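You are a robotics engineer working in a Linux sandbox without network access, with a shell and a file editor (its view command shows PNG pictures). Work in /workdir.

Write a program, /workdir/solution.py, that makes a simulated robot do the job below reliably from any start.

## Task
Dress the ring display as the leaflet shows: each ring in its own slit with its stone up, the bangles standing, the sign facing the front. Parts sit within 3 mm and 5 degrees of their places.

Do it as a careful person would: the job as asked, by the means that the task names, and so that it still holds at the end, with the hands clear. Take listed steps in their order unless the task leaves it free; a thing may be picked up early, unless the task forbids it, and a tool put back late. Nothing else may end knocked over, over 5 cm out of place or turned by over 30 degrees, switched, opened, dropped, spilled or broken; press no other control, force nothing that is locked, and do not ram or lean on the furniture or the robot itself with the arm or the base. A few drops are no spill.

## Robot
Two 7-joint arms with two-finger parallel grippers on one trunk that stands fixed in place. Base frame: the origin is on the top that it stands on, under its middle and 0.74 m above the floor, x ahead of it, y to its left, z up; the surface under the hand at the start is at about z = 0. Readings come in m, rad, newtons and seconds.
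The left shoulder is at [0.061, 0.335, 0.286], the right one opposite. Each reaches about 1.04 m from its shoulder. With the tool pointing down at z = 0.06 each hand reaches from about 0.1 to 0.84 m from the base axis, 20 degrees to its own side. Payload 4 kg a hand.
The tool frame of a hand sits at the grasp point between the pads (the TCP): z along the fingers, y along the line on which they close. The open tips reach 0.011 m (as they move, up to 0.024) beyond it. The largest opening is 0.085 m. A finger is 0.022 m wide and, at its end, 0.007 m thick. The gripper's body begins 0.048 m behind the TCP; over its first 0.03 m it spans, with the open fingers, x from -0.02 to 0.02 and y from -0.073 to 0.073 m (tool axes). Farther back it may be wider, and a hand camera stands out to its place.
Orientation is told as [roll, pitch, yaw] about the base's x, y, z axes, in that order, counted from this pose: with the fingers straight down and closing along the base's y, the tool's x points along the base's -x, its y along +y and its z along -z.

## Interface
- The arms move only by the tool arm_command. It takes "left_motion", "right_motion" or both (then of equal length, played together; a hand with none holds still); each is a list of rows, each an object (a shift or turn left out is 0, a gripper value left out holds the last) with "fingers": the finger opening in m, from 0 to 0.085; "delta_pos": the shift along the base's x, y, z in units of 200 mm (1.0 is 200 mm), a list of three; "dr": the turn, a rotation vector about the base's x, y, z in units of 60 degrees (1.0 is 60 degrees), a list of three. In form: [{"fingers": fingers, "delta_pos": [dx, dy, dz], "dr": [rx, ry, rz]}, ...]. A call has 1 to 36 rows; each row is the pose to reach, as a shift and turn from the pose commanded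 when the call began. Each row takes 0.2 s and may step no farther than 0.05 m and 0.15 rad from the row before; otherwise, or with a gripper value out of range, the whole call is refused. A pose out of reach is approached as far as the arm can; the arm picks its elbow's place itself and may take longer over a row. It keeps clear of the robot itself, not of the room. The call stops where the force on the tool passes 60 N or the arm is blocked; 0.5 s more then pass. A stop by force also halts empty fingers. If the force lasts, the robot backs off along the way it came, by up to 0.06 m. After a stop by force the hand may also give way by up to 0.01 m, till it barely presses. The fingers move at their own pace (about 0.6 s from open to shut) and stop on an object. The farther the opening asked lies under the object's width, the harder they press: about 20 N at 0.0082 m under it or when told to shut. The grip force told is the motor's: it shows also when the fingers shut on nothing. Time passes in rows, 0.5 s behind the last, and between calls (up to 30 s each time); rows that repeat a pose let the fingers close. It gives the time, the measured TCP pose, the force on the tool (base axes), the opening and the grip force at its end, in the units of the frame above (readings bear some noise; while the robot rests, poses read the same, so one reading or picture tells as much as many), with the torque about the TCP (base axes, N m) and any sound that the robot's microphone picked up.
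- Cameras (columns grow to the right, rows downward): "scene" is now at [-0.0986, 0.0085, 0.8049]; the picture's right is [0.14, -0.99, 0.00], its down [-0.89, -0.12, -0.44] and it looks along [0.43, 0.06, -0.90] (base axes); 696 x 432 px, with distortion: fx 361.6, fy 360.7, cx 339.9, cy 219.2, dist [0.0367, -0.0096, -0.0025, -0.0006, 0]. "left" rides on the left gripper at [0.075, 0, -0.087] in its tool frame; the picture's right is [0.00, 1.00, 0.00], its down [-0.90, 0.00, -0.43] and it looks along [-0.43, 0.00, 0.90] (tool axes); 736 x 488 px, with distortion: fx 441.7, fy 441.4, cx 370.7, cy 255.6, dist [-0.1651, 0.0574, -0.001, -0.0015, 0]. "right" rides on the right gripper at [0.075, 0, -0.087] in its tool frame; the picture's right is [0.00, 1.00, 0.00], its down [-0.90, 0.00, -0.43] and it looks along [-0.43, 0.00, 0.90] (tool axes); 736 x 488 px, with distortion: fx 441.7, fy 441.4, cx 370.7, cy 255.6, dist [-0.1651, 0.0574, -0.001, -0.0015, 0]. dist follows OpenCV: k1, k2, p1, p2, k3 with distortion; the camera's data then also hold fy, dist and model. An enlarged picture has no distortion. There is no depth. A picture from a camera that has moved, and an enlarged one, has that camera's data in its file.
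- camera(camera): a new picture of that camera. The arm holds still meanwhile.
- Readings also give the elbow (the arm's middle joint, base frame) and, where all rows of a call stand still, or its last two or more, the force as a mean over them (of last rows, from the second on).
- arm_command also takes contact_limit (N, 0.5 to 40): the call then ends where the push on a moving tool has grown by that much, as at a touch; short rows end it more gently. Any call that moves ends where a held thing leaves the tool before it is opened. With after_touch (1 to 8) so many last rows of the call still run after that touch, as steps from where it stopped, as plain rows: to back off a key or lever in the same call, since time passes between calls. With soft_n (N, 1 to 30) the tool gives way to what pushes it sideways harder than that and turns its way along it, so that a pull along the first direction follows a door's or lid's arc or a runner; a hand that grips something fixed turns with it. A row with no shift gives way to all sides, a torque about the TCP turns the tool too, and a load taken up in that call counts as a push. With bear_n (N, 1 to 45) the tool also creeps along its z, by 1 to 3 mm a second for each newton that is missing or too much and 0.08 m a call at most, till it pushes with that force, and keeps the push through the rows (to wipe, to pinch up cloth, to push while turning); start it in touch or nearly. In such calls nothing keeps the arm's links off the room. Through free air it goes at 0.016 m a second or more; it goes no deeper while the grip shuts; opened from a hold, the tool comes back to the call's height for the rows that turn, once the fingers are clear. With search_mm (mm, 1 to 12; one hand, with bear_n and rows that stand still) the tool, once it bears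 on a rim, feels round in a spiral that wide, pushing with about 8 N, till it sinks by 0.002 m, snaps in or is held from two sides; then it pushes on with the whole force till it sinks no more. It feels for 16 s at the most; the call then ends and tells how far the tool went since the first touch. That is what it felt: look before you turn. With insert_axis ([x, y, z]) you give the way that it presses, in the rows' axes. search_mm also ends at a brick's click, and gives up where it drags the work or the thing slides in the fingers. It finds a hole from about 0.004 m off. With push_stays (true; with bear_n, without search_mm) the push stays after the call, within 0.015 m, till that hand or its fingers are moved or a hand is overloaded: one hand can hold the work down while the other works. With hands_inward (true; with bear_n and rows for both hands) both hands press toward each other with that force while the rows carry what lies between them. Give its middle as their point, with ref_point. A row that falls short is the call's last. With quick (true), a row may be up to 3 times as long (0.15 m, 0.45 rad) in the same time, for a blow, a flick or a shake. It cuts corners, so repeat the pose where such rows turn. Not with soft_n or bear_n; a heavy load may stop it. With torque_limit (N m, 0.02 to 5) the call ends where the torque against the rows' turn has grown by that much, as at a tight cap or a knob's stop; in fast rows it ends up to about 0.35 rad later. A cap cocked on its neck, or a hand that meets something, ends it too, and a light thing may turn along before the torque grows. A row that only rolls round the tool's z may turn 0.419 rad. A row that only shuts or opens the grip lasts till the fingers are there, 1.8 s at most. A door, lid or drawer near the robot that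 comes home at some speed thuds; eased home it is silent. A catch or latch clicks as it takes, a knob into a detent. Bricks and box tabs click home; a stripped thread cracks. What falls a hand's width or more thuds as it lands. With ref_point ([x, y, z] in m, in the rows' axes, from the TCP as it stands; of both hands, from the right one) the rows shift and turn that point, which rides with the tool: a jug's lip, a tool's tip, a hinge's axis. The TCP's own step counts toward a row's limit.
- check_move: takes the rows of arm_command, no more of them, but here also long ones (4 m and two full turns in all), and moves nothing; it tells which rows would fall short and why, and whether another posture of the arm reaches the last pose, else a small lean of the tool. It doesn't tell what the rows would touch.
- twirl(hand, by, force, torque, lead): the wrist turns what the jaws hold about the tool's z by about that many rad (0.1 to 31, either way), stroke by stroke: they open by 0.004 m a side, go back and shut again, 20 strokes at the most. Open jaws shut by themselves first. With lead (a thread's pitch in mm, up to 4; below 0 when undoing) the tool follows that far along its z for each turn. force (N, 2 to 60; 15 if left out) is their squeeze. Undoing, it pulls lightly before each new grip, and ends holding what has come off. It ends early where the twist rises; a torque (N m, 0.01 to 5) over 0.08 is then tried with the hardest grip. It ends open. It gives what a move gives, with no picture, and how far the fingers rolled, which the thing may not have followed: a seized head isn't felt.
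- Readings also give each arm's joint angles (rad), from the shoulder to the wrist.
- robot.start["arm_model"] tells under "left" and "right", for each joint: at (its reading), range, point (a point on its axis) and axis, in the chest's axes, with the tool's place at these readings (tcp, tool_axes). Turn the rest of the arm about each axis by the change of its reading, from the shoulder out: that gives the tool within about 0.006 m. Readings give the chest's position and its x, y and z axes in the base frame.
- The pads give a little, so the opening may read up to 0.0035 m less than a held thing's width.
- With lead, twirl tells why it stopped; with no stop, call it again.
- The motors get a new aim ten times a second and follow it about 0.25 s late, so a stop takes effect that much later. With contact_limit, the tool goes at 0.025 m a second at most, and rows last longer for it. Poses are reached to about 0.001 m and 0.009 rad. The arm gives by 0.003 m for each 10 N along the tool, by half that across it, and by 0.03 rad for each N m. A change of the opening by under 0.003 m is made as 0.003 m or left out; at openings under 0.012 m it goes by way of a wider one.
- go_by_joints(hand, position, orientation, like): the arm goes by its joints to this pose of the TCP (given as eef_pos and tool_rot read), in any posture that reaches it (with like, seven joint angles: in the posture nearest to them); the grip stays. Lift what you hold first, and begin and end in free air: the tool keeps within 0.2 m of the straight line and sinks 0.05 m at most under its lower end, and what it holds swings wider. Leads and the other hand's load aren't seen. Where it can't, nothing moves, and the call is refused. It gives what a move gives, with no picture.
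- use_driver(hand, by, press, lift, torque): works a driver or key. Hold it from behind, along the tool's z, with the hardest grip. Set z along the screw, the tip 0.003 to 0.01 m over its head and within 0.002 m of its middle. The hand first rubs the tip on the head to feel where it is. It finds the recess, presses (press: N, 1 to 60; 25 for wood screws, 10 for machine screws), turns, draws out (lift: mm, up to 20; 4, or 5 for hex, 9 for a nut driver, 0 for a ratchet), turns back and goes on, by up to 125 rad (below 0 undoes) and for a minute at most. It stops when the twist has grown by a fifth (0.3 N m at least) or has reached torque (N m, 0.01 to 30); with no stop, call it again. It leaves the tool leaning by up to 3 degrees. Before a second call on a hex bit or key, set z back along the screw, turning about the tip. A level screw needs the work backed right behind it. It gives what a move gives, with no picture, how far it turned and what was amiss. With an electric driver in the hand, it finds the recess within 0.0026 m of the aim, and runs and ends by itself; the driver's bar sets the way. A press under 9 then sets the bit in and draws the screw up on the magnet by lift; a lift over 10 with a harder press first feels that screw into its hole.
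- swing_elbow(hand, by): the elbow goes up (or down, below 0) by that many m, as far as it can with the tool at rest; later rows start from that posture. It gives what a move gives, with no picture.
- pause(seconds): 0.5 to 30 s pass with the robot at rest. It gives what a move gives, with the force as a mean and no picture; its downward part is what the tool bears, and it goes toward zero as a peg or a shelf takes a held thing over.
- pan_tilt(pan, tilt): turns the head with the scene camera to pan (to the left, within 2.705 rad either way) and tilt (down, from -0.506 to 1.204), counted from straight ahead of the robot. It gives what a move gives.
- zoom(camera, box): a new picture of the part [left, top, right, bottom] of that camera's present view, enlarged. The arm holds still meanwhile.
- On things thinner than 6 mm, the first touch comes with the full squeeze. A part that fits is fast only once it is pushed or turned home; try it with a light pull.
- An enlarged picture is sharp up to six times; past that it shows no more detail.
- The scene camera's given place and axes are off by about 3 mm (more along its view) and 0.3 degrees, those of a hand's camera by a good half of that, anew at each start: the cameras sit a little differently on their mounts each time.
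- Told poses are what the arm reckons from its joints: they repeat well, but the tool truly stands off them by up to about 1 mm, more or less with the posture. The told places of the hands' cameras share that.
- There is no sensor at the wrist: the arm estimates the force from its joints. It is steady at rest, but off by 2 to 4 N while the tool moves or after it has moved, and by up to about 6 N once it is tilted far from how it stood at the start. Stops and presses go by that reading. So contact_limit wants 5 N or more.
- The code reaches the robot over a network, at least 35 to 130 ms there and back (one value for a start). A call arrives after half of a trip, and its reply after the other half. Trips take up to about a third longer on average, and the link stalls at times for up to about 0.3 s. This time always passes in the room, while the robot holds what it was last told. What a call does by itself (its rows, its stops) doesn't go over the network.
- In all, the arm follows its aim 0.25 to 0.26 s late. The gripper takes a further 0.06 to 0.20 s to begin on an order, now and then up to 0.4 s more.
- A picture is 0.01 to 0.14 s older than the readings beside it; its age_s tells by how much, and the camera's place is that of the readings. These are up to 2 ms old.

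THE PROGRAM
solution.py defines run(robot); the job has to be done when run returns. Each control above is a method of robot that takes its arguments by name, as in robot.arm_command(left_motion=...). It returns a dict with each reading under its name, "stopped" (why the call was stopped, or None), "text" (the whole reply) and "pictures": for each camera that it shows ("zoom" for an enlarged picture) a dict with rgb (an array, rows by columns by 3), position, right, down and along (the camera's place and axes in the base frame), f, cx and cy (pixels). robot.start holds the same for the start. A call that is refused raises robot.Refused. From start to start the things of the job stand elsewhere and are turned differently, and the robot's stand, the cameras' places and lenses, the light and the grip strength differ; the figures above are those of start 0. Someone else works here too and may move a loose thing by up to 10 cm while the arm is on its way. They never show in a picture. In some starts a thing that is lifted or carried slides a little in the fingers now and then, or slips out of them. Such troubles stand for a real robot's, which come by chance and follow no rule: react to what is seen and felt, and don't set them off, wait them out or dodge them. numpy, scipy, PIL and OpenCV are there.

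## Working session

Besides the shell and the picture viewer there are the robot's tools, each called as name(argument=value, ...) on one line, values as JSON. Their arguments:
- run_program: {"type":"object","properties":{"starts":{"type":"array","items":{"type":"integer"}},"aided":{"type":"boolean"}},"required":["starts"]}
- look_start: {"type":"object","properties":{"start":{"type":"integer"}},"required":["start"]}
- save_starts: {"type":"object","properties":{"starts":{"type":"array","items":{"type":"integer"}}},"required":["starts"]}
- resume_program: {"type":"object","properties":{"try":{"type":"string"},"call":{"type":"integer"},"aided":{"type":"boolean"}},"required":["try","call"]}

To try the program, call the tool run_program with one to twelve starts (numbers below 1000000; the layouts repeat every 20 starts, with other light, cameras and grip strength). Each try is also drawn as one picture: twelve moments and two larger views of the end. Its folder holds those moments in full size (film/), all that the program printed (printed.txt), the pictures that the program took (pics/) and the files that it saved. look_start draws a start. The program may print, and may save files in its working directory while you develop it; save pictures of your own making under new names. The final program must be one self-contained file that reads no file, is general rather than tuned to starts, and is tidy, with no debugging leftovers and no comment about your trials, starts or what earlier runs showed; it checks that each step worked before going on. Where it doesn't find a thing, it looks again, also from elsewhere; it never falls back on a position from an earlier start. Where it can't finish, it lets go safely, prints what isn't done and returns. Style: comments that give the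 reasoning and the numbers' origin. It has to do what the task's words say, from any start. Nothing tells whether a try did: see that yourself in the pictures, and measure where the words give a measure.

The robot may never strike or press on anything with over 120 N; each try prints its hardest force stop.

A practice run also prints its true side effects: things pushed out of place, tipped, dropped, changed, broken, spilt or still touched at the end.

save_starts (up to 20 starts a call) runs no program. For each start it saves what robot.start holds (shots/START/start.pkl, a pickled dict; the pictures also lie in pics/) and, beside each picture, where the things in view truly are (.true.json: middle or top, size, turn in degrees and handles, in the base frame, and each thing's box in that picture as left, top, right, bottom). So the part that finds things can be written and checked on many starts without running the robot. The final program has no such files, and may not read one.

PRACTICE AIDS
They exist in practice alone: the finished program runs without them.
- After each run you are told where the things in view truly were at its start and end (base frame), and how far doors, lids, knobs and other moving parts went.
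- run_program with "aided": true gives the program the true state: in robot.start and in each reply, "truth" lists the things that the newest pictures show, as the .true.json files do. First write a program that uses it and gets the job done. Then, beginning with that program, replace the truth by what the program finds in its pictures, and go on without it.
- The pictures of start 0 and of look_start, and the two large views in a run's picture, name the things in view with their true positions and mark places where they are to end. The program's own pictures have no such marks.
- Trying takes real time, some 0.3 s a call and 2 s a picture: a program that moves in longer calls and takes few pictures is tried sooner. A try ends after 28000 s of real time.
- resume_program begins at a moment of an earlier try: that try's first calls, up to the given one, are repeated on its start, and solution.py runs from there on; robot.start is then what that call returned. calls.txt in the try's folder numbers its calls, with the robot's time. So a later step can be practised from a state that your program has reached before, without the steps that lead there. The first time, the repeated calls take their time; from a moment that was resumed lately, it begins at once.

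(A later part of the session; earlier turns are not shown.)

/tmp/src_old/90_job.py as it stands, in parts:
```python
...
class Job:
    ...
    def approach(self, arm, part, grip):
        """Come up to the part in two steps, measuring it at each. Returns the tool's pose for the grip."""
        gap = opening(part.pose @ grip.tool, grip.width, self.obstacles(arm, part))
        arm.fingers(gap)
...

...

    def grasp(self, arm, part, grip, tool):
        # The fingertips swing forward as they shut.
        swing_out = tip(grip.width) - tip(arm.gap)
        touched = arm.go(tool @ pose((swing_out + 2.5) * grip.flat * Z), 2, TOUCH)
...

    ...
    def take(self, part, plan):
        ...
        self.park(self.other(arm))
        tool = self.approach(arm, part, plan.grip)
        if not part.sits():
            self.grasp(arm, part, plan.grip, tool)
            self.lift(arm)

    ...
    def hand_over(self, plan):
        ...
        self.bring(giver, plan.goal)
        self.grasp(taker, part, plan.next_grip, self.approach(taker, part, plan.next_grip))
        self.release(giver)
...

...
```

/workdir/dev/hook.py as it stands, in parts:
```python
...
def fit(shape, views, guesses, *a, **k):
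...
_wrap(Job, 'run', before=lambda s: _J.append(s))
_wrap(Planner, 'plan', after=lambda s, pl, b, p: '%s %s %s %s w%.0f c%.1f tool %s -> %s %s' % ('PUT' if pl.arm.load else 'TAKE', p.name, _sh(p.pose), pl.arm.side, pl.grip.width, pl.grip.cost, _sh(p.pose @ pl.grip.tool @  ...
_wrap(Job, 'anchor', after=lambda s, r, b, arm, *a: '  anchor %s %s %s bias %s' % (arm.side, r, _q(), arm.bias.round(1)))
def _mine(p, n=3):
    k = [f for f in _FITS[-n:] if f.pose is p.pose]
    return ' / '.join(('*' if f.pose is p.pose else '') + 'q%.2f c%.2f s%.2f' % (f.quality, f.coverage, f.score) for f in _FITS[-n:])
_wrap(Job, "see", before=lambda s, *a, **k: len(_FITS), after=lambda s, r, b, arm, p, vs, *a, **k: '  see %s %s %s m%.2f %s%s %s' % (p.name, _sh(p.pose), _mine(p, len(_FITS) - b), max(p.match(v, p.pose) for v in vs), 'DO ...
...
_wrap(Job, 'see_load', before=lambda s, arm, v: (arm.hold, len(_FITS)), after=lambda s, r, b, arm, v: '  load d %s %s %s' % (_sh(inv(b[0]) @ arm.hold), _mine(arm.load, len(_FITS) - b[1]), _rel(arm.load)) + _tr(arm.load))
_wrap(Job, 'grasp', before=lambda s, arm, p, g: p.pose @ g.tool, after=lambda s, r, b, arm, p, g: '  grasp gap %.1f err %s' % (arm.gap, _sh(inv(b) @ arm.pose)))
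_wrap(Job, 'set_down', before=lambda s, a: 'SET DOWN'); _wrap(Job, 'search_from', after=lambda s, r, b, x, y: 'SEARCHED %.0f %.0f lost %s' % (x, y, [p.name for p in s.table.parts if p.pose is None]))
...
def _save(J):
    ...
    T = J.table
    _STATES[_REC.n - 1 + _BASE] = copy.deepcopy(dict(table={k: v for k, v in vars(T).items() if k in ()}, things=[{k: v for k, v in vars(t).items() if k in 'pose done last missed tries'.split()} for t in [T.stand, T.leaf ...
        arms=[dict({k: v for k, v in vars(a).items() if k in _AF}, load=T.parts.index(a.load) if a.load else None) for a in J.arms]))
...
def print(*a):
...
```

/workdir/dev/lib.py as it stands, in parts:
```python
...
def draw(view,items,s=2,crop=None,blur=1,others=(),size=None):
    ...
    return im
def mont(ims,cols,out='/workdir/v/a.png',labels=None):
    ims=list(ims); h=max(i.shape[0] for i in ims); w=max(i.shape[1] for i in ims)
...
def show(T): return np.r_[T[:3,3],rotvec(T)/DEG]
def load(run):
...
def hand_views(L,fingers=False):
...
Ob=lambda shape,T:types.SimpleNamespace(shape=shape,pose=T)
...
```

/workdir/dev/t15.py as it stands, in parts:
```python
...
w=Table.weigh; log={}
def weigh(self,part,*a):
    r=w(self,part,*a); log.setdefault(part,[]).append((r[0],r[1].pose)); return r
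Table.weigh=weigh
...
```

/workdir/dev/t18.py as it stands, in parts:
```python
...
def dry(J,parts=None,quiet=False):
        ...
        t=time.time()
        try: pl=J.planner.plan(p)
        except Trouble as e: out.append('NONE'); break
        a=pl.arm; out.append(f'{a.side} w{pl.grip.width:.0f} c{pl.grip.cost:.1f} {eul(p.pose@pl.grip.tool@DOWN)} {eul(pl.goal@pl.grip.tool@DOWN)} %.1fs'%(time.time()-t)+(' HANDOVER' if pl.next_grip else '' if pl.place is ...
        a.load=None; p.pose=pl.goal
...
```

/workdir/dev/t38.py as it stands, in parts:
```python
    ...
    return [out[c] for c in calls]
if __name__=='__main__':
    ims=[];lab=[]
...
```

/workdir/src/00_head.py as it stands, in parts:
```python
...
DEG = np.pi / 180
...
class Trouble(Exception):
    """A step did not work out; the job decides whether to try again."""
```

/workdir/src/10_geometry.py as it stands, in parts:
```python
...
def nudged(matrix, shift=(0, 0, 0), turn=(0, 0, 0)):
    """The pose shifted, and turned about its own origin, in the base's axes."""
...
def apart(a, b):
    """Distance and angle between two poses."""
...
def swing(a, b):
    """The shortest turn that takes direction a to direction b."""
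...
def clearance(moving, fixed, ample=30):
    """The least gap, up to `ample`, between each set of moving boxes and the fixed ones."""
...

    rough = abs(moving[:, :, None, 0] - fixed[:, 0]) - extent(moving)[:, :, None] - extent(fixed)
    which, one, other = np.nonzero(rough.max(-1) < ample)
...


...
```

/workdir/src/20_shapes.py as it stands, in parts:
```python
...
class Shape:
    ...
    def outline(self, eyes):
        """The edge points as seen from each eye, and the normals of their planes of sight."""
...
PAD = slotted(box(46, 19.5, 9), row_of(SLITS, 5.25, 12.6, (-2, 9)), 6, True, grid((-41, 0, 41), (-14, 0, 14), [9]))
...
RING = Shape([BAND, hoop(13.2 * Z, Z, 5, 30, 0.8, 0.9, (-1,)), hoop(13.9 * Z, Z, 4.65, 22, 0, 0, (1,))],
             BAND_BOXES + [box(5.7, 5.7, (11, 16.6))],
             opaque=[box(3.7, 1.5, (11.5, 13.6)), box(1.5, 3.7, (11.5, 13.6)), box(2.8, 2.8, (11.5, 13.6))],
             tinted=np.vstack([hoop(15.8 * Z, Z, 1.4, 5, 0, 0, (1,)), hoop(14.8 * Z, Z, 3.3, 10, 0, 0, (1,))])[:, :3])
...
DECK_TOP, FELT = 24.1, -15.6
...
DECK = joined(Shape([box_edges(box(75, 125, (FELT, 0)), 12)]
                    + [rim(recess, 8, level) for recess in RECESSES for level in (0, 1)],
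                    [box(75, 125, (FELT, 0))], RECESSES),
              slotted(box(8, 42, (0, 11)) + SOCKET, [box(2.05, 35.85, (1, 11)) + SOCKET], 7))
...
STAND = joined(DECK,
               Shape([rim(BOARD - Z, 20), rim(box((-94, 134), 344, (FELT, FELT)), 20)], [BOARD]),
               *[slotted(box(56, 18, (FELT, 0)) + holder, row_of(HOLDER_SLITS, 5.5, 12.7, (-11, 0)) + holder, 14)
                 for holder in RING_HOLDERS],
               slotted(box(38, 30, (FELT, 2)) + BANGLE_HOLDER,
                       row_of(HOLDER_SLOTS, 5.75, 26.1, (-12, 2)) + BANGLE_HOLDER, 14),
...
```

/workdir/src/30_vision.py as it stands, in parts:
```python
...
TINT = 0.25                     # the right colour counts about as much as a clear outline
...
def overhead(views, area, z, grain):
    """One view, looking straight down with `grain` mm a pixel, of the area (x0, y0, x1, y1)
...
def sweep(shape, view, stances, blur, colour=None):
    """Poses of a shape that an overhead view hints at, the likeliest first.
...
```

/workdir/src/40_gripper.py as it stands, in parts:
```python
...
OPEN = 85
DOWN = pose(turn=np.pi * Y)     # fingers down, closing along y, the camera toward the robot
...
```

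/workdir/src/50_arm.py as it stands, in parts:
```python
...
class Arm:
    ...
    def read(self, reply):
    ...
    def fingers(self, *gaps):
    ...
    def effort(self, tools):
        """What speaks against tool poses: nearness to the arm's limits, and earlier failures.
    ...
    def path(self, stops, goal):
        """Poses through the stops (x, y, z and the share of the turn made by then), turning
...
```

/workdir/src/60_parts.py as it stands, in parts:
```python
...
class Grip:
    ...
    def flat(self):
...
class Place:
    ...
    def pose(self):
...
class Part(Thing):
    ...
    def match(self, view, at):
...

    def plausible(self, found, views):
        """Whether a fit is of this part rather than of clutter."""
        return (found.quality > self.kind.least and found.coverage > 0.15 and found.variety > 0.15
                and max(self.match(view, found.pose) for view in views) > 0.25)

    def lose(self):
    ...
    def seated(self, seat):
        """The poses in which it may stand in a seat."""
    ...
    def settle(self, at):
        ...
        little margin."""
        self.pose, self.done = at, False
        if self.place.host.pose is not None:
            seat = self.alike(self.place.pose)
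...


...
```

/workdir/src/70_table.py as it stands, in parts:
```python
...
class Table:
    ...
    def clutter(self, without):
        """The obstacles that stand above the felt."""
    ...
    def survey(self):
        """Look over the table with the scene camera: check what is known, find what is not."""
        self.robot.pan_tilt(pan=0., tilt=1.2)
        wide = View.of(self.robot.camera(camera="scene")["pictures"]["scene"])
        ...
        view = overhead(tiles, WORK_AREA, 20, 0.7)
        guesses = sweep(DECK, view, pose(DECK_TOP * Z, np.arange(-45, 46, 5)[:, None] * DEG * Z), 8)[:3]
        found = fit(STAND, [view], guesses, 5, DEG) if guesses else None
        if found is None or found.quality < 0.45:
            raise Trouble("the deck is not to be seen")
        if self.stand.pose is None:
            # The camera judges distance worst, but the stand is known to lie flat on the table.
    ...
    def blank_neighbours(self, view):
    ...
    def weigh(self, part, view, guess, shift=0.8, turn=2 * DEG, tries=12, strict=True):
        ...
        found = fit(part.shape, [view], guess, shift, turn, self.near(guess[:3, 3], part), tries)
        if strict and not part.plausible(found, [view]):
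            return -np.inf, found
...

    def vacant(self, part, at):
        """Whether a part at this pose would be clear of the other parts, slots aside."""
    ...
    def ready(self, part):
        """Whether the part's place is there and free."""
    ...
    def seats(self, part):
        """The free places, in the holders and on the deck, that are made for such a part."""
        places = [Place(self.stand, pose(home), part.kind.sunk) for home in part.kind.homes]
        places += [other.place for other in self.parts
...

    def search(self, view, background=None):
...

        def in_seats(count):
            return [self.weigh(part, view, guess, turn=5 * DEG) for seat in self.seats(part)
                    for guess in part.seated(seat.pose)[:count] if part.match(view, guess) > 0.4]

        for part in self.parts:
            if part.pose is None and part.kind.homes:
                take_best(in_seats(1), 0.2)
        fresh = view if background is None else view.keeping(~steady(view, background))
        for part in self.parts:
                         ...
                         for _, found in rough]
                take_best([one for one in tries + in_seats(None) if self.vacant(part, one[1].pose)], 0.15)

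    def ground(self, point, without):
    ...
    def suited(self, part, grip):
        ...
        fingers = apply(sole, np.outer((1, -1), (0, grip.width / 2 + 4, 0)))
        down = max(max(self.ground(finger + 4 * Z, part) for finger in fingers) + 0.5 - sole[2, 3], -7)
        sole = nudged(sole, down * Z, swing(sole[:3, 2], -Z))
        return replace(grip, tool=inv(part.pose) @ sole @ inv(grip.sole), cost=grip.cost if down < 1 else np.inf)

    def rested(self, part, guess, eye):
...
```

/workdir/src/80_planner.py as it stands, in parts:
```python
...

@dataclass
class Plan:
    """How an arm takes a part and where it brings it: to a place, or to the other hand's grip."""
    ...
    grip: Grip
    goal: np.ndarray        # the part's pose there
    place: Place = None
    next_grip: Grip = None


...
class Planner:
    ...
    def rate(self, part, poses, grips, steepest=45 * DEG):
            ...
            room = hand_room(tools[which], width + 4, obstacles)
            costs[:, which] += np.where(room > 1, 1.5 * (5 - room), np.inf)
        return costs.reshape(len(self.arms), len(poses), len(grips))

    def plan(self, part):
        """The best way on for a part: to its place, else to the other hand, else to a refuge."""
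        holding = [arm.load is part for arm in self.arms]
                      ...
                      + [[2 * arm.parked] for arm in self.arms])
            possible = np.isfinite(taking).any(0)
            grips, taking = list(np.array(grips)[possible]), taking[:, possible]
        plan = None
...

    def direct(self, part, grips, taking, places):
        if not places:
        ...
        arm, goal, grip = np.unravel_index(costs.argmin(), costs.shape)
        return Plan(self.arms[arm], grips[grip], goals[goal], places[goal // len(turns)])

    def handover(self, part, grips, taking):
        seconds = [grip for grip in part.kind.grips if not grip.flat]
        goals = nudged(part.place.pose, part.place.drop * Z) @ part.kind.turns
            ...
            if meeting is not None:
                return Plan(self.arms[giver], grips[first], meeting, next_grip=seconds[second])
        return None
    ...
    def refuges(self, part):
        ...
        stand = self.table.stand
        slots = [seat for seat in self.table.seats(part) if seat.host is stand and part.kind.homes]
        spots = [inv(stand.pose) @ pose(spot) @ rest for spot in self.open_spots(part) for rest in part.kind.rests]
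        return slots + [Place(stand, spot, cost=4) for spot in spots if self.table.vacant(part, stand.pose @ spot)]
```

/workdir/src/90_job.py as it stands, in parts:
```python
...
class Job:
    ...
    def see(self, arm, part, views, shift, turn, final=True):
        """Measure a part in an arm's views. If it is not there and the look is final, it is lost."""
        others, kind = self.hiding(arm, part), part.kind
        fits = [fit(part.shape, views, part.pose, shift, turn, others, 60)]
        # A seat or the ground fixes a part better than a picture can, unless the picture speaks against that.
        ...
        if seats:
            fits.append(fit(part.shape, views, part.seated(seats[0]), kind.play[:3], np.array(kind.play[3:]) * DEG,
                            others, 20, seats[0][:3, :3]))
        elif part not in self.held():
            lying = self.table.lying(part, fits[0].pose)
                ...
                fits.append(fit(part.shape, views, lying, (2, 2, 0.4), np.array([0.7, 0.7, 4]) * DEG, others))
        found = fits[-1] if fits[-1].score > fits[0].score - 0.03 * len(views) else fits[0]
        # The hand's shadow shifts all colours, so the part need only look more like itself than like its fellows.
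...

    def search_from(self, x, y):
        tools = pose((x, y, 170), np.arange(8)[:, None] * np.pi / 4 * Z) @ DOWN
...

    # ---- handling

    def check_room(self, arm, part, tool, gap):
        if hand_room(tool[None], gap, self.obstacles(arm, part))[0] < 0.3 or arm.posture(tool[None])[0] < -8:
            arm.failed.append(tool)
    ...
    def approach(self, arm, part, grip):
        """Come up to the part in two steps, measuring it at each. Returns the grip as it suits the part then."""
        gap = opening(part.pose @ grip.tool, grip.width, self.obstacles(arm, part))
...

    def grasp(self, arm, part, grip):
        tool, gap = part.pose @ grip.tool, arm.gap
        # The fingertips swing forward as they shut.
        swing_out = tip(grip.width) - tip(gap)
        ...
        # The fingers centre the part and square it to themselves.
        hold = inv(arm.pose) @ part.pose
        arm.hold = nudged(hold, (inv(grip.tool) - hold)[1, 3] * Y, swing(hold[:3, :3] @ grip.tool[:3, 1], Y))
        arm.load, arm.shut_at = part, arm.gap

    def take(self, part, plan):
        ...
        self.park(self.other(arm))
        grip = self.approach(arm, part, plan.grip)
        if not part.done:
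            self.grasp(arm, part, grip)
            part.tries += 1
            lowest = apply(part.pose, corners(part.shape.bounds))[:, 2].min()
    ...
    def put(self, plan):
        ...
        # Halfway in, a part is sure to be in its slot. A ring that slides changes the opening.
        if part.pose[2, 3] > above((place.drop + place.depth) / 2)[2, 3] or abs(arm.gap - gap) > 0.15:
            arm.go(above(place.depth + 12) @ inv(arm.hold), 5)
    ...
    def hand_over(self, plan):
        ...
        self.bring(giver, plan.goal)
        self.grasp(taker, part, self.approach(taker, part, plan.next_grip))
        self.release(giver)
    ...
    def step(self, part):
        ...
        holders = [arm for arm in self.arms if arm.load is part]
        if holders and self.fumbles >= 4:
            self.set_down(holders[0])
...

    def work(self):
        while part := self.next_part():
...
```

```bash
cd /workdir && python - <<'E'
import sys; sys.path.insert(0,'dev'); from ed import sub
sub('70','''        down = max(max(self.ground(finger + 4 * Z, part) for finger in fingers) + 0.5 - sole[2, 3], -7)
        sole = nudged(sole, down * Z, swing(sole[:3, 2], -Z))
        return replace(grip, tool=inv(part.pose) @ sole @ inv(grip.sole), cost=grip.cost if down < 1 else np.inf)
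''','''        height = max(part.pose[2, 3] - 9, *[self.ground(finger + 4 * Z, part) + 0.5 for finger in fingers])
        sole = nudged(sole, (height - sole[2, 3]) * Z, swing(sole[:3, 2], -Z))
        cost = grip.cost if height < part.pose[2, 3] + 1 else np.inf
        return replace(grip, tool=inv(part.pose) @ sole @ inv(grip.sole), cost=cost)
''')
sub('10','''    rough = abs(moving[:, :, None, 0]''','''    if len(moving) > 100:       # the pairs take much memory
        return np.concatenate([clearance(some, fixed, ample) for some in np.array_split(moving, len(moving) // 50)])
    rough = abs(moving[:, :, None, 0]''')
sub('80','''    goal: np.ndarray        # the part's pose there
''','''    goal: np.ndarray        # the part's pose there
    cost: float
''')
sub('80','np.where(room > 1, 1.5','np.where(room > 1 - part.daring, 1.5')
s=open('src/80_planner.py').read()
a=s.index('            possible = np.isfinite(taking).any(0)\n'); b=s.index('    def direct')
s=s[:a]+'''            best = np.argsort(taking.min(0))[:min(np.isfinite(taking).any(0).sum(), 80)]
            grips, taking = [grips[index] for index in best], taking[:, best]
        ways = [lambda: self.direct(part, grips, taking, [part.place]), lambda: self.handover(part, grips, taking)]
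        ways = ways * self.table.ready(part) + [lambda: self.direct(part, grips, taking, self.refuges(part))]
        plan = None
        for way in ways if grips else ():
            if not plan or plan.cost > DETOUR:
                plan = min(filter(None, (plan, way())), key=lambda one: one.cost, default=None)
        return plan

'''+s[b:]
open('src/80_planner.py','w').write(s)
sub('80','''to the other hand, else to a refuge."""''','''to the other hand, else to a refuge, else None."""''')
sub('80','''goals[goal], places[goal // len(turns)])''','''goals[goal], costs.min(), places[goal // len(turns)])''')
sub('80','''seconds = [grip for grip in part.kind.grips if not grip.flat]''','''seconds = [grip for grip in part.kind.grips if not grip.flat and grip.cost < 8]''')
sub('80','''meeting, next_grip=seconds[second])''','''meeting, costs.flat[rank] + DETOUR, None, seconds[second])''')
sub('80','''        slots = [seat for seat in self.table.seats(part) if seat.host is stand and part.kind.homes]
''','''        slots = [replace(seat, cost=DETOUR) for seat in self.table.seats(part)
                 if seat.host is stand and part.kind.homes and seat is not part.place]
''')
sub('80','Place(stand, spot, cost=4)','Place(stand, spot, cost=2 * DETOUR)')
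sub('80','''@dataclass
class Plan:''','''DETOUR = 14     # the cost of having to take a part twice; a plain grip and put cost about 3


@dataclass
class Plan:''')
sub('70','''Place(self.stand, pose(home), part.kind.sunk)''','''Place(self.stand, pose(home), part.kind.sunk, part.place.drop)''')
sub('90','''above((place.drop + place.depth) / 2)[2, 3] or''','''above(max(place.drop + place.depth, 5) / 2)[2, 3] or''')
sub('90','''[0] < 0.3 or arm.posture''','''[0] < 0.3 - part.daring or arm.posture''')
E
sed -i "s/try: pl=J.planner.plan(p)/pl=J.planner.plan(p)/; s/except Trouble as e: out.append('NONE'); break/if not pl: out.append('NONE'); break/; s/c{pl.grip.cost:.1f}/c{pl.grip.cost:.1f} C{pl.cost:.1f}/" dev/t18.py; cd dev; time python t18.py 24 25 34 29 31 38
```

```text
24Traceback (most recent call last):
  File "/workdir/dev/t18.py", line 23, in <module>
    J=Job(fake(s)); J.table.survey(); print(s); dry(J,quiet=s!=24)
                                                ~~~^^^^^^^^^^^^^^^
  File "/workdir/dev/t18.py", line 11, in dry
    pl=J.planner.plan(p)
  File "src", line 1444, in plan
TypeError: can't multiply sequence by non-int of type 'numpy.bool'

real	0m18.359s
user	0m18.343s
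sys	0m0.243s
```

```bash
cd /workdir && python - <<'E'
import sys; sys.path.insert(0,'dev'); from ed import sub
sub('80','''        ways = [lambda: self.direct(part, grips, taking, [part.place]), lambda: self.handover(part, grips, taking)]
        ways = ways * self.table.ready(part) + [lambda: self.direct(part, grips, taking, self.refuges(part))]
        plan = None
        for way in ways if grips else ():
            if not plan or plan.cost > DETOUR:
                plan = min(filter(None, (plan, way())), key=lambda one: one.cost, default=None)
        return plan
''','''        if not grips:
            return None
        plans = [self.direct(part, grips, taking, [part.place])] if self.table.ready(part) else []
        if plans and plans[0] and plans[0].cost < DETOUR:
            return plans[0]
        if plans:
            plans.append(self.handover(part, grips, taking))
        plans.append(self.direct(part, grips, taking, self.refuges(part)))
        return min(filter(None, plans), key=lambda plan: plan.cost, default=None)
''')
E
cd dev; time python t18.py 24 25 34 29 31 38
```

```text
24
   frame right w45 c0.0 C0.7 [ 233   89   38    1    0 -180] [ 257  -18   50    0    0 -180] 0.0s
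   frame right w45 c0.0 C0.6 [185 210  38   0   0 -48] [ 257  -85   50    0    0 -180] 0.0s
   pad right w39 c0.0 C2.9 [342 243  43   0   0 -60] [ 257  -18   61    0    0 -180] 0.0s
   pad right w39 c0.0 C2.7 [ 385   94   43    0    1 -105] [ 257  -85   61    0    0 -180] 0.0s
   orange ring left w12 c0.0 C2.7 [ 246 -287   60   -2   -1 -179] [ 221  -18   77    0    0 -180] 0.1s
   red ring right w12 c1.0 C5.2 [ 280 -352   60   -1  -15  179] [247 -18  78   0 -12   0] 0.1s
   pink ring left w21 c5.7 C51.9 [ 152 -309   26    0  -15 -146] [340 153  34  -2 -12 140] 0.2s REFUGE
       left w21 c0.0 C19.7 [341 149  33   0   0 180] [360 -51 211   0  46  90] 0.3s HANDOVER
       right w12 c0.0 C1.1 [360 -90 229   0 -46  90] [268 -18  78   0 -12   0] 0.0s
   pearl ring left w10 c0.0 C6.3 [ 217 -350   61    2    0  180] [294 -18  78   0   0   0] 0.1s
   black ring left w12 c0.0 C0.8 [ 217 -287   60   -1    1  179] [ 221  -85   77    0    0 -180] 0.1s
   purple ring left w12 c5.0 C6.8 [ 246 -348   60   10   -1  180] [252 -89  77  10   0   0] 0.1s
   green ring left w12 c0.0 C1.1 [ 274 -287   60   -2   -1 -180] [273 -85  77   0   0   0] 0.1s
   blue ring left w12 c5.0 C6.7 [ 189 -349   60    6    1 -177] [294 -89  77  10   0   0] 0.1s
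   block right w70 c1.0 C5.4 [ 354 -411   38    0  -12  -90] [ 257 -168   50    0  -12  -90] 0.0s
   gold bangle right w6 c0.0 C2.4 [ 372 -295   84    1  -15  -91] [ 241 -159  103    0  -15  -90] 0.0s
   silver bangle right w6 c0.0 C2.3 [ 335 -306   85   -1    0  -90] [ 273 -169  105    0    0  -90] 0.0s
   sign right w3 c0.0 C0.7 [389 -62  90  -3   1 -86] [ 323 -169  106    0    0  -90] 0.0s
25
   blue ring left w21 c0.0 C18.6 [ 197 -323   33    0    0  138] [360  18 132   0 -42 -90] 0.3s HANDOVER
       right w12 c0.0 C0.6 [360 -19 149   1 -42  88] [291  17  77   0   0   0] 0.0s
34
29
31
38
real	1m52.362s
user	1m52.794s
sys	0m0.432s
```

```bash
cd /workdir && python - <<'E'
import sys; sys.path.insert(0,'dev'); from ed import sub
sub('60','''        """Whether a fit is of this part rather than of clutter."""
        return (found.quality > self.kind.least and found.coverage > 0.15 and found.variety > 0.15
                and max(self.match(view, found.pose) for view in views) > 0.25)
''','''        """Whether a fit is of this part rather than of clutter. Without its colour, it takes a clearer outline."""
        least = self.kind.least * (1 if self.match(view, found.pose) > 0.25 else 1.5)
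        return found.quality > least and found.coverage > 0.15 and found.variety > 0.15
''')
sub('60','def plausible(self, found, views)','def plausible(self, found, view)')
sub('70','part.plausible(found, [view])','part.plausible(found, view)')
sub('70','''        def in_seats(count):
            return [self.weigh(part, view, guess, turn=5 * DEG) for seat in self.seats(part)
                    for guess in part.seated(seat.pose)[:count] if part.match(view, guess) > 0.4]

        for part in self.parts:
            if part.pose is None and part.kind.homes:
                take_best(in_seats(1), 0.2)
''','''        def in_seats():
            return [guess for seat in self.seats(part) for guess in part.seated(seat.pose)]

        for part in self.parts:
            if part.pose is None and part.kind.homes:
                take_best([self.weigh(part, view, guess, turn=5 * DEG) for guess in in_seats()[::len(part.kind.rolls)]
                           if part.match(view, guess) > 0.4], 0.2)
''')
sub('70','''                take_best([one for one in tries + in_seats(None) if self.vacant(part, one[1].pose)], 0.15)
''','''                tries += [self.weigh(part, view if part.match(view, guess) > 0.4 else rest, guess, turn=5 * DEG)
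                          for guess in in_seats()]
                take_best([one for one in tries if self.vacant(part, one[1].pose)], 0.15)
''')
sub('70','''        guesses = sweep(DECK, view, pose(DECK_TOP * Z, np.arange(-45, 46, 5)[:, None] * DEG * Z), 8)[:3]
        found = fit(STAND, [view], guesses, 5, DEG) if guesses else None
''','''        guesses = sweep(DECK, view, pose(DECK_TOP * Z, np.arange(-45, 46, 5)[:, None] * DEG * Z), 8)[:3]
        guesses += [self.stand.pose] * (self.stand.pose is not None)
        known = [part for part in self.parts if part.pose is not None]
        found = fit(STAND, [view], guesses, 5, DEG, known) if guesses else None
''')
s=open('src/90_job.py').read()
a=s.index('    def search_from'); b=s.index('    # ---- handling')
s=s[:a]+'''    def hover(self, x, y, z):
        """Bring the hand that gets there best to a point, for a look. Returns its arm, or None."""
        tools = pose((x, y, z), np.arange(8)[:, None] * np.pi / 4 * Z) @ DOWN
        costs = np.array([arm.effort(tools) + 2 * arm.parked for arm in self.arms])
        costs[:, hand_room(tools, OPEN, self.table.obstacles()) < 5] = np.inf
        if np.isinf(costs).all():
            return None
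        which, tool = np.unravel_index(costs.argmin(), costs.shape)
        arm = self.arms[which]
        self.park(self.other(arm))
        arm.fingers(OPEN)
        self.travel(arm, tools[tool])
        return arm

    def search_from(self, x, y):
        with suppress(Trouble):
            if arm := self.hover(x, y, 170):
                view = overhead([self.look(arm)], (x - 220, y - 220, x + 220, y + 220), 20, 0.7)
                self.table.blank_neighbours(view)
                self.table.search(view)

    def inspect(self, part):
        """Measure a part from two sides, without taking it."""
        if arm := self.hover(*part.pose[:2, 3], TALLEST + 35):
            views = [self.look(arm)]
            self.travel(arm, *nudged(arm.aim, np.outer((35, -35), Y)))
            self.see(arm, part, views + [self.look(arm)], 3, 12 * DEG)

'''+s[b:]
a=s.index('        if holders and self.fumbles'); b=s.index('    def work')
s=s[:a]+'''        plan = None if part.pose is None else self.planner.plan(part)
        if holders and (not plan or self.fumbles >= 4):
            self.set_down(holders[0])
        elif holders:
            self.park(self.other(plan.arm))
            (self.put if plan.place else self.hand_over)(plan)
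        elif plan:
            self.take(part, plan)
        elif part.pose is None:
            self.find(part)
        else:
            self.inspect(part)
            part.daring = min(part.daring + 0.8, 3)
            raise Trouble(f"no room for the fingers at the {part.name}")

'''+s[b:]
open('src/90_job.py','w').write(s)
sub('90','''        arm.load, arm.shut_at = part, arm.gap
''','''        arm.load, arm.shut_at, part.daring = part, arm.gap, 0
''')
sub('60','''        self.pose, self.done = at, False
''','''        self.pose, self.done = at, False
''')
E
cat > dev/t42.py <<'E'
from lib import *
# t42.py RUN endcall [names to lose]: replay the survey that ended at that call, from the saved state before it
def replay(run,end,lose=()):
    L=load(run); b,S=pickle.load(open(f'/workdir/runs/{run}/states.pkl','rb'))
    def robot(end):
        i=max(j for j in range(end+1) if L[j][0]=='pan_tilt'); q=[r for n,k,r in L[i+1:i+12] if n in('camera','zoom')]
        return types.SimpleNamespace(pan_tilt=lambda **k:0,camera=lambda **k:q.pop(0),zoom=lambda **k:q.pop(0))
    first=[j for j,x in enumerate(L) if x[0]=='pan_tilt'][0]
    T=Table(robot(first)); 
    if end>first+12:
        T.survey(); st=S[max(c for c in S if c<=end)]
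        for t,d in zip([T.stand,T.leaflet,T.basket]+T.parts,st['things']): vars(t).update(d)
        T.robot=robot(end)
    for p in T.parts:
        if p.name in lose: p.lose()
    return T
if __name__=='__main__':
    T=replay(sys.argv[1],int(sys.argv[2]),sys.argv[3:]); w=Table.weigh; log={}
    def weigh(self,part,*a,**k):
        r=w(self,part,*a,**k); log.setdefault(part,[]).append(r); return r
    Table.weigh=weigh; srch=Table.search
    def search(self,view,*a):
        global V; V=view; srch(self,view,*a)
    Table.search=search
    t=time.time(); T.survey(); print('t %.1f'%(time.time()-t))
    for p in T.parts:
        if len(log.get(p,[]))>(1 if int(sys.argv[2])>60 else 12) or p.pose is None:
            print(p.name,None if p.pose is None else show(p.pose))
            for e,f in sorted(log[p],key=lambda x:-x[0])[:6]: print('   %.2f q%.2f c%.2f v%.2f m%.2f'%(e,f.quality,f.coverage,f.variety,p.match(V,f.pose)),show(f.pose).round())
    cv2.imwrite('/workdir/v/a.png',draw(V,[(p.shape,p.pose) for p in T.parts if p.pose is not None],1))
E
cd dev; python t42.py 024_start42 597 "black ring"
```

```text
t 7.1
black ring None
   0.24 q0.31 c1.00 v0.04 m0.95 [ 224. -192.   30.   -2.   67.    2.]
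   0.22 q0.26 c0.95 v0.08 m0.94 [ 225. -194.   30.   -2.   64.    2.]
   0.20 q0.21 c1.00 v0.04 m0.83 [ 348. -125.   33.   19.   58.  -29.]
   0.19 q0.18 c1.00 v0.04 m0.83 [ 313. -125.   30.   16.   60.  -27.]
   0.04 q0.37 c0.68 v0.80 m0.06 [221.  68.  43. -81.  -4.   2.]
   0.03 q0.34 c0.98 v0.03 m0.12 [ 176. -192.   24.    1.   70.   -1.]
```

```bash
cd /workdir && python - <<'E'
import sys; sys.path.insert(0,'dev'); from ed import sub
sub('70','''        doubt = 0.15 * sum(norm(found.pose[:3, 3] - at) < 12 for at in part.missed)
''','''        # It is likelier where it was last, unless a hand's camera has missed it there.
        doubt = 0.15 * sum(norm(found.pose[:3, 3] - at) < 12 for at in part.missed)
        doubt -= 0.13 * (part.last is not None and apart(part.last, found.pose)[0] < 6)
''')
sub('60','> 0.25 else 1.5)','> 0.25 else 1.35)')
E
cd dev; python t42.py 024_start42 597 "black ring"; python t15.py 2>&1 | cut -c1-900 | tail -14; cd ..; sed -i "s/_wrap(Planner, 'plan', after=lambda s, pl, b, p: /_wrap(Planner, 'plan', after=lambda s, pl, b, p: 'NO PLAN ' + p.name if not pl else /; s/w%.0f c%.1f tool/w%.0f c%.1f C%.0f tool/; s/pl.grip.width, pl.grip.cost,/pl.grip.width, pl.grip.cost, pl.cost,/; s/'pose done last missed tries'/'pose done last missed tries daring'/" dev/hook.py; dev/mk.sh -
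```

```text
t 7.1
black ring [220.56  68.27  43.06 -80.71  -4.09   2.2 ]
   0.24 q0.31 c1.00 v0.04 m0.95 [ 224. -192.   30.   -2.   67.    2.]
   0.22 q0.26 c0.95 v0.08 m0.94 [ 225. -194.   30.   -2.   64.    2.]
   0.20 q0.21 c1.00 v0.04 m0.83 [ 348. -125.   33.   19.   58.  -29.]
   0.19 q0.18 c1.00 v0.04 m0.83 [ 313. -125.   30.   16.   60.  -27.]
   0.17 q0.37 c0.68 v0.80 m0.06 [221.  68.  43. -81.  -4.   2.]
   0.03 q0.34 c0.98 v0.03 m0.12 [ 176. -192.   24.    1.   70.   -1.]
Traceback (most recent call last):
  File "/workdir/dev/t15.py", line 10, in <module>
    t=time.time(); T=Table(fake(s)); T.survey(); tr=json.load(open(f'/workdir/shots/{s%20}/pics/000_scene.true.json'))['things']
                                     ~~~~~~~~^^
  File "src", line 1260, in survey
  File "src", line 1333, in search
TypeError: weigh() got an unexpected keyword argument 'turn'
2012 solution.py
```

```bash
cd /workdir/dev && sed -i 's/def weigh(self,part,\*a):/def weigh(self,part,*a,**k):/; s/r=w(self,part,\*a);/r=w(self,part,*a,**k);/' t15.py && python t15.py 2>&1 | cut -c1-1000 | tail -14; cat > t43.py <<'E'
from lib import *
L=load('024_start42'); V={v.i:v for v in hand_views(L)}; v=V[323]
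b,S=pickle.load(open('/workdir/runs/024_start42/states.pkl','rb')); st=S[323]; rb=None
a=st['arms'][0]; 
arm=Arm(types.SimpleNamespace(start=L[0][2]),'left'); arm.bias=a['bias']; arm.mount=a['mount']; arm.read(L[322][2]); v=arm.view(L[323][2]['pictures']['left'])
pad=Ob(PAD,st['things'][3+3]['pose']); f=fit(PAD,[v],pad.pose,1,1*DEG); pad.pose=f.pose; seat=pad.pose@pose((-31.5,0,10)); ims=[]
for r in (-70,70):
    f=fit(RING,[v],seat@pose(turn=r*DEG*X),(.3,.3,.25),np.array([8,2,1.5])*DEG,[pad],20); print(r,show(inv(seat)@f.pose),f.quality,f.coverage,f.score); ims.append(draw(v,[(RING,f.pose)],crop=15,others=[pad]))
    f=fit(RING,[v],seat@pose(turn=r*DEG*X),1.5,np.array([8,5,5])*DEG,[pad],40); print(r,show(inv(seat)@f.pose),f.quality,f.coverage,f.score); ims.append(draw(v,[(RING,f.pose)],crop=15,others=[pad]))
mont(ims,2)
E
python t43.py
```

```text
Traceback (most recent call last):
  File "/workdir/dev/t15.py", line 11, in <module>
    print(s,show(T.stand.pose),T.white,'t %.1f'%(time.time()-t)); R=[]
                               ^^^^^^^
AttributeError: 'Table' object has no attribute 'white'
-70 [ -0.08   0.37   0.1  -63.4    1.54  -0.31] 0.32257205335830785 0.7068965517241379 0.005834749917720473
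-70 [ -0.4    0.72   0.37 -68.77   5.07   0.47] 0.32751955390697407 0.7413793103448276 0.016486934022095
70 [-0.05 -0.2   0.08 87.41  0.99 -0.45] 0.38536330782374306 0.5517241379310345 0.030259164076786405
70 [ 0.35 -0.27  1.14 86.    1.75  0.48] 0.3791376968070356 0.49137931034482757 0.024602783176432177
```

View /workdir/v/a.png

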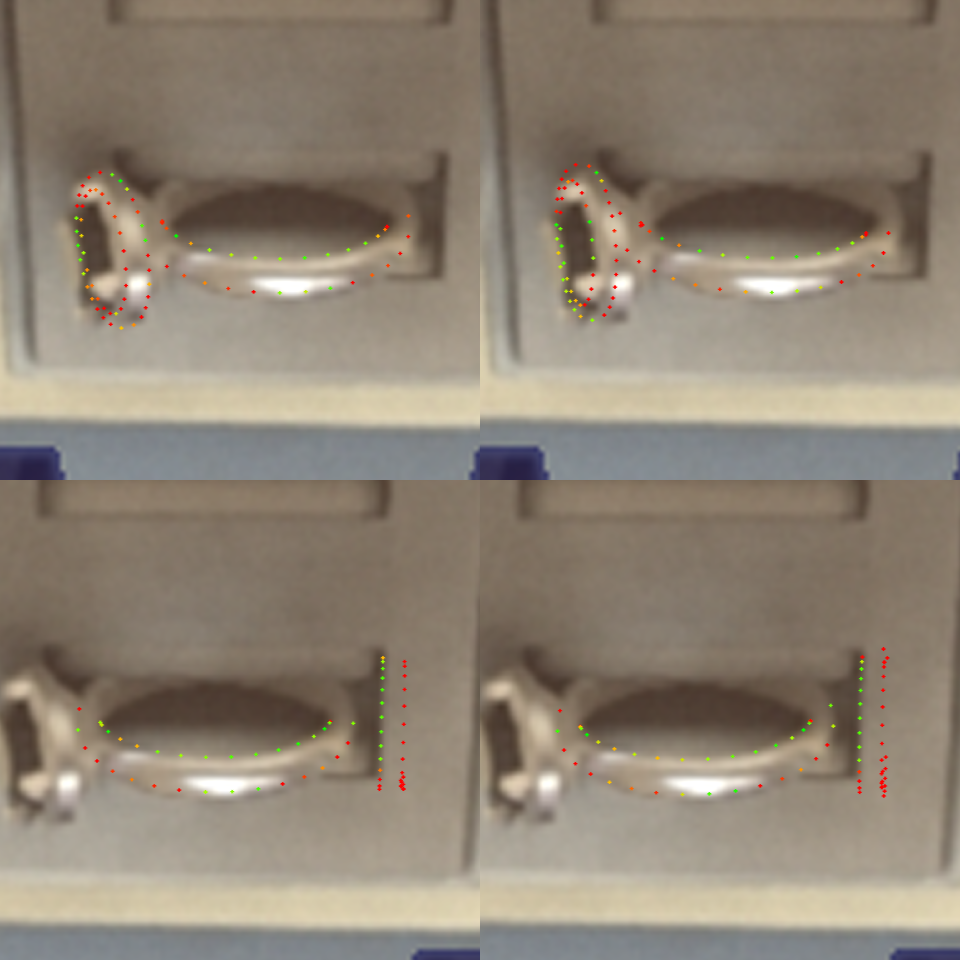

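```bash
cd /workdir && python - <<'E'
import sys; sys.path.insert(0,'dev'); from ed import sub
sub('90','''            fits.append(fit(part.shape, views, part.seated(seats[0]), kind.play[:3], np.array(kind.play[3:]) * DEG,
                            others, 20, seats[0][:3, :3]))
''','''            rolled = [fit(part.shape, views, guess, kind.play[:3], np.array(kind.play[3:]) * DEG,
                          others, 12, seats[0][:3, :3]) for guess in part.seated(seats[0])]
            fits.append(max(rolled, key=merit))
''')
sub('90','''        others, kind = self.hiding(arm, part), part.kind
        fits = [''','''        def merit(found):
            return found.score + sum(TINT / 3 * part.match(view, found.pose) for view in views)

        others, kind = self.hiding(arm, part), part.kind
        fits = [''')
sub('90','''found = fits[-1] if fits[-1].score > fits[0].score - 0.03 * len(views) else fits[0]''','''found = fits[-1] if merit(fits[-1]) > merit(fits[0]) - 0.03 * len(views) else fits[0]''')
s=open('src/90_job.py').read()
a=s.index('        views = [self.look(arm)]\n        self.see(arm, part, views, 3, 7'); b=s.index('    def grasp')
s=s[:a]+'''        views = [self.look(arm)]
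        self.see(arm, part, views, 3, 7 * DEG)
        if not part.done:
            self.travel(arm, self.reach_for(arm, part, grip, gap) @ pose(-clear * Z))
            self.see(arm, part, views + [arm.look()], 1, 3 * DEG)
        return None if part.done else self.reach_for(arm, part, grip, gap)

    def reach_for(self, arm, part, grip, gap):
        """The tool's pose for a grip on the part as it was seen last, if that grip still suits."""
        grip = self.table.suited(part, grip)
        tool = part.pose @ grip.tool
        if apart(tool, arm.aim)[1] > 20 * DEG or np.isinf(grip.cost):
            raise Trouble(f"the {part.name} lies otherwise than it seemed to")
        self.check_room(arm, part, tool, gap)
        return tool

'''+s[b:]
open('src/90_job.py','w').write(s)
sub('90','''measuring it at each. Returns the grip as it suits the part then."""''','''measuring it at each. Returns the tool's pose
        for the grip, or None if the part turns out to sit in its place."""''')
sub('90','''    def grasp(self, arm, part, grip):
        tool, gap = part.pose @ grip.tool, arm.gap
''','''    def grasp(self, arm, part, grip, tool):
        gap = arm.gap
''')
sub('90','''        hold = inv(arm.pose) @ part.pose
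        arm.hold = nudged(hold, (inv(grip.tool) - hold)[1, 3] * Y, swing(hold[:3, :3] @ grip.tool[:3, 1], Y))
''','''        hold, meant = inv(arm.pose) @ part.pose, inv(tool) @ part.pose
        arm.hold = nudged(hold, (meant - hold)[1, 3] * Y, swing(hold[:3, :3] @ meant[1, :3], Y))
''')
sub('90','''        grip = self.approach(arm, part, plan.grip)
        if not part.done:
            self.grasp(arm, part, grip)
''','''        tool = self.approach(arm, part, plan.grip)
        if tool is not None:
            self.grasp(arm, part, plan.grip, tool)
''')
sub('90','''self.grasp(taker, part, self.approach(taker, part, plan.next_grip))''','''self.grasp(taker, part, plan.next_grip, self.approach(taker, part, plan.next_grip))''')
E
sed -i "s/before=lambda s, arm, p, g: p.pose @ g.tool, after=lambda s, r, b, arm, p, g:/before=lambda s, arm, p, g, t: t, after=lambda s, r, b, arm, p, g, t:/" dev/hook.py
python - <<'E'
s=open('/workdir/dev/hook.py').read()
s=s.replace("""    return ' / '.join(('*' if f.pose is p.pose else '') + 'q%.2f c%.2f s%.2f' % (f.quality, f.coverage, f.score) for f in _FITS[-n:])""","""    F = _FITS[-n:] if n else []
    if len(F) > 3: F = [F[0], max(F[1:], key=lambda f: f.score + 9 * (norm(f.pose[:3, 3] - p.pose[:3, 3]) < 1e-6))]
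    return ' / '.join(('*' if norm(f.pose[:3, 3] - p.pose[:3, 3]) < 1e-6 else '') + 'q%.2f c%.2f s%.2f' % (f.quality, f.coverage, f.score) for f in F)""")
open('/workdir/dev/hook.py','w').write(s)
E
cd dev; sed -i 's/T.white,//' t15.py; python t15.py 2>&1 | cut -c1-1000 | tail -14; cd ..; dev/mk.sh -
```

```text
24 [ 271.44 -101.4    24.1    -0.     -0.      0.03] t 20.3
    frame [ 3 -2 -2] tilt 1/0 ev 0.60/0.45; frame [ 3 -1 -2] tilt 0/0 ev 0.60/0.45; pad [ 3 -2  0] tilt 0/0 ev 0.65/0.38; pad [ 3 -1  0] tilt 1/0 ev 0.57/0.38; orange ring [ 3 -1 -1] tilt 2/1 ev 0.43/-1.00; red ring [ 3 -1 -1] tilt 4/1 ev 0.40/-1.00; pink ring [ 4 -2  0] tilt 83/80 ev 0.36/0.06; pearl ring [ 4 -1  0] tilt 2/1 ev 0.40/-1.00; black ring [ 3 -1  0] tilt 1/1 ev 0.41/-1.00; purple ring [ 3 -1  0] tilt 1/1 ev 0.39/-1.00; green ring [ 3 -1 -1] tilt 2/1 ev 0.43/-1.00; blue ring [ 4 -1 -1] tilt 4/1 ev 0.47/-1.00; block [ 4 -2 -1] tilt 0/0 ev 0.59/0.29; gold bangle [ 4 -1 -1] tilt 1/0 ev 0.48/-1.00; silver bangle [ 3 -1 -1] tilt 1/0 ev 0.49/-1.00; sign [ 2 -1  0] tilt 3/3 ev 0.44/-1.00
25 [268.59   1.34  24.1    0.     0.     0.05] t 20.6
    frame [ 1  1 -1] tilt 9/9 ev 0.50/0.34; frame [ 1  1 -2] tilt 0/0 ev 0.49/0.34; pad [0 1 0] tilt 2/0 ev 0.67/0.42; pad [ 0  1 -1] tilt 1/0 ev 0.60/0.42; orange ring [1 1 0] tilt 1/1 ev 0.34/-1.00; red ring [ 0  2 -1] tilt 3/1 ev 0.33/-1.00; pink ring [1 1 0] tilt 3/1 ev 0.31/-1.00; pearl ring [1 1 0] tilt 3/1 ev 0.38/-1.00; black ring [ 0  2 -1] tilt 3/1 ev 0.40/-1.00; purple ring [1 1 0] tilt 3/1 ev 0.34/-1.00; green ring [1 2 0] tilt 2/1 ev 0.39/-1.00; blue ring [ 1  1 -1] tilt 84/80 ev 0.34/0.27; block [ 1  1 -2] tilt 0/0 ev 0.65/0.27; gold bangle [ 1  2 -1] tilt 0/0 ev 0.54/-1.00; silver bangle [ 1  2 -1] tilt 1/0 ev 0.48/-1.00; sign [-1  1 -1] tilt 6/3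 ev 0.45/-1.00
29 [221.11 -95.95  24.1    0.     0.     0.13] t 16.3
    frame [ 3  4 -2] tilt 1/0 ev 0.60/0.30; frame [ 2  4 -2] tilt 0/0 ev 0.58/0.34; pad [ 2  4 -1] tilt 7/7 ev 0.61/0.46; pad [2 4 0] tilt 2/0 ev 0.56/0.38; orange ring [0 0 0] tilt 2/-1 ev 0.38/-1.00; red ring [ 3  5 -1] tilt 4/1 ev 0.40/-1.00; pink ring [4 4 0] tilt 3/1 ev 0.33/-1.00; pearl ring [4 4 0] tilt 4/1 ev 0.41/-1.00; black ring [4 5 0] tilt 2/1 ev 0.46/-1.00; purple ring [4 4 0] tilt 2/1 ev 0.40/-1.00; green ring [0 0 0] tilt 2/-1 ev 0.41/-1.00; blue ring [4 4 0] tilt 1/1 ev 0.39/-1.00; block [ 4  4 -2] tilt 0/0 ev 0.60/0.24; gold bangle [ 3  4 -1] tilt 0/0 ev 0.51/-1.00; silver bangle [ 4  4 -1] tilt 0/0 ev 0.51/-1.00; sign [2 4 0] tilt 3/3 ev 0.46/-1.00
31 [265.95  54.27  24.1   -0.     0.    -0.12] t 15.9
    frame [-2  4 -1] tilt 2/0 ev 0.65/0.26; frame [-1  4 -1] tilt 8/7 ev 0.53/0.26; pad [-1  4 -2] tilt 13/13 ev 0.55/0.34; pad [-1  4 -1] tilt 8/8 ev 0.52/0.21; orange ring [-2  5  0] tilt 2/1 ev 0.40/-1.00; red ring [-3  5  0] tilt 1/1 ev 0.37/-1.00; pink ring [-2  5  0] tilt 2/1 ev 0.32/-1.00; pearl ring [-3  5  0] tilt 1/1 ev 0.36/-1.00; black ring [-3  5 -1] tilt 1/1 ev 0.38/-1.00; purple ring [-3  5  0] tilt 2/1 ev 0.40/-1.00; green ring [-2  5  0] tilt 2/1 ev 0.40/-1.00; blue ring [-3  5  0] tilt 1/1 ev 0.41/-1.00; block [-3  4 -1] tilt 10/11 ev 0.57/0.27; gold bangle [-3  5 -1] tilt 0/0 ev 0.44/-1.00; silver bangle [-2  5 -1] tilt 0/0 ev 0.46/-1.00; sign [-4  4  0] tilt 5/3 ev 0.46/-1.00
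34 [269.5   -0.25  24.1    0.     0.    -0.18] t 19.6
    frame [ 2 -1 -1] tilt 1/0 ev 0.65/0.35; frame [ 1 -1  0] tilt 9/9 ev 0.62/0.35; pad [ 2 -1 -1] tilt 1/0 ev 0.60/0.41; pad [ 3 -1 -1] tilt 8/9 ev 0.54/0.31; orange ring [1 0 0] tilt 1/1 ev 0.39/-1.00; red ring [ 0  1 -1] tilt 4/1 ev 0.31/-1.00; pink ring [1 0 0] tilt 4/1 ev 0.32/-1.00; pearl ring [ 1 -1  0] tilt 7/1 ev 0.38/-1.00; black ring [1 0 0] tilt 1/1 ev 0.38/-1.00; purple ring [1 0 0] tilt 2/1 ev 0.34/-1.00; green ring [1 0 0] tilt 38/32 ev 0.30/0.18; blue ring [1 0 0] tilt 2/1 ev 0.39/-1.00; block [ 1 -1 -2] tilt 0/0 ev 0.52/0.27; gold bangle [ 1  0 -1] tilt 0/0 ev 0.49/-1.00; silver bangle [ 1  0 -1] tilt 1/0 ev 0.45/-1.00; sign [ 0 -1  0] tilt 6/4 ev 0.43/-1.00
38 [269.59   1.49  24.1    0.    -0.    -0.03] t 16.1
    frame [ 2  1 -1] tilt 1/0 ev 0.60/0.29; frame [ 2  1 -1] tilt 0/0 ev 0.58/0.29; pad [ 2  2 -1] tilt 0/0 ev 0.68/0.46; pad [ 1  2 -1] tilt 14/15 ev 0.62/0.41; orange ring [1 2 0] tilt 1/1 ev 0.40/-1.00; red ring [1 1 0] tilt 3/1 ev 0.37/-1.00; pink ring [2 2 0] tilt 4/1 ev 0.32/-1.00; pearl ring [1 2 0] tilt 3/1 ev 0.39/-1.00; black ring [ 1  2 -1] tilt 3/1 ev 0.39/-1.00; purple ring [1 2 0] tilt 3/1 ev 0.36/-1.00; green ring [ 1  2 -1] tilt 2/1 ev 0.41/-1.00; blue ring [1 2 0] tilt 2/1 ev 0.43/-1.00; block [1 2 0] tilt 0/0 ev 0.67/0.25; gold bangle [ 1  2 -1] tilt 0/0 ev 0.49/-1.00; silver bangle [ 2  2 -1] tilt 0/0 ev 0.50/-1.00; sign [0 1 0] tilt 6/3 ev 0.47/-1.00
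2024 solution.py
```

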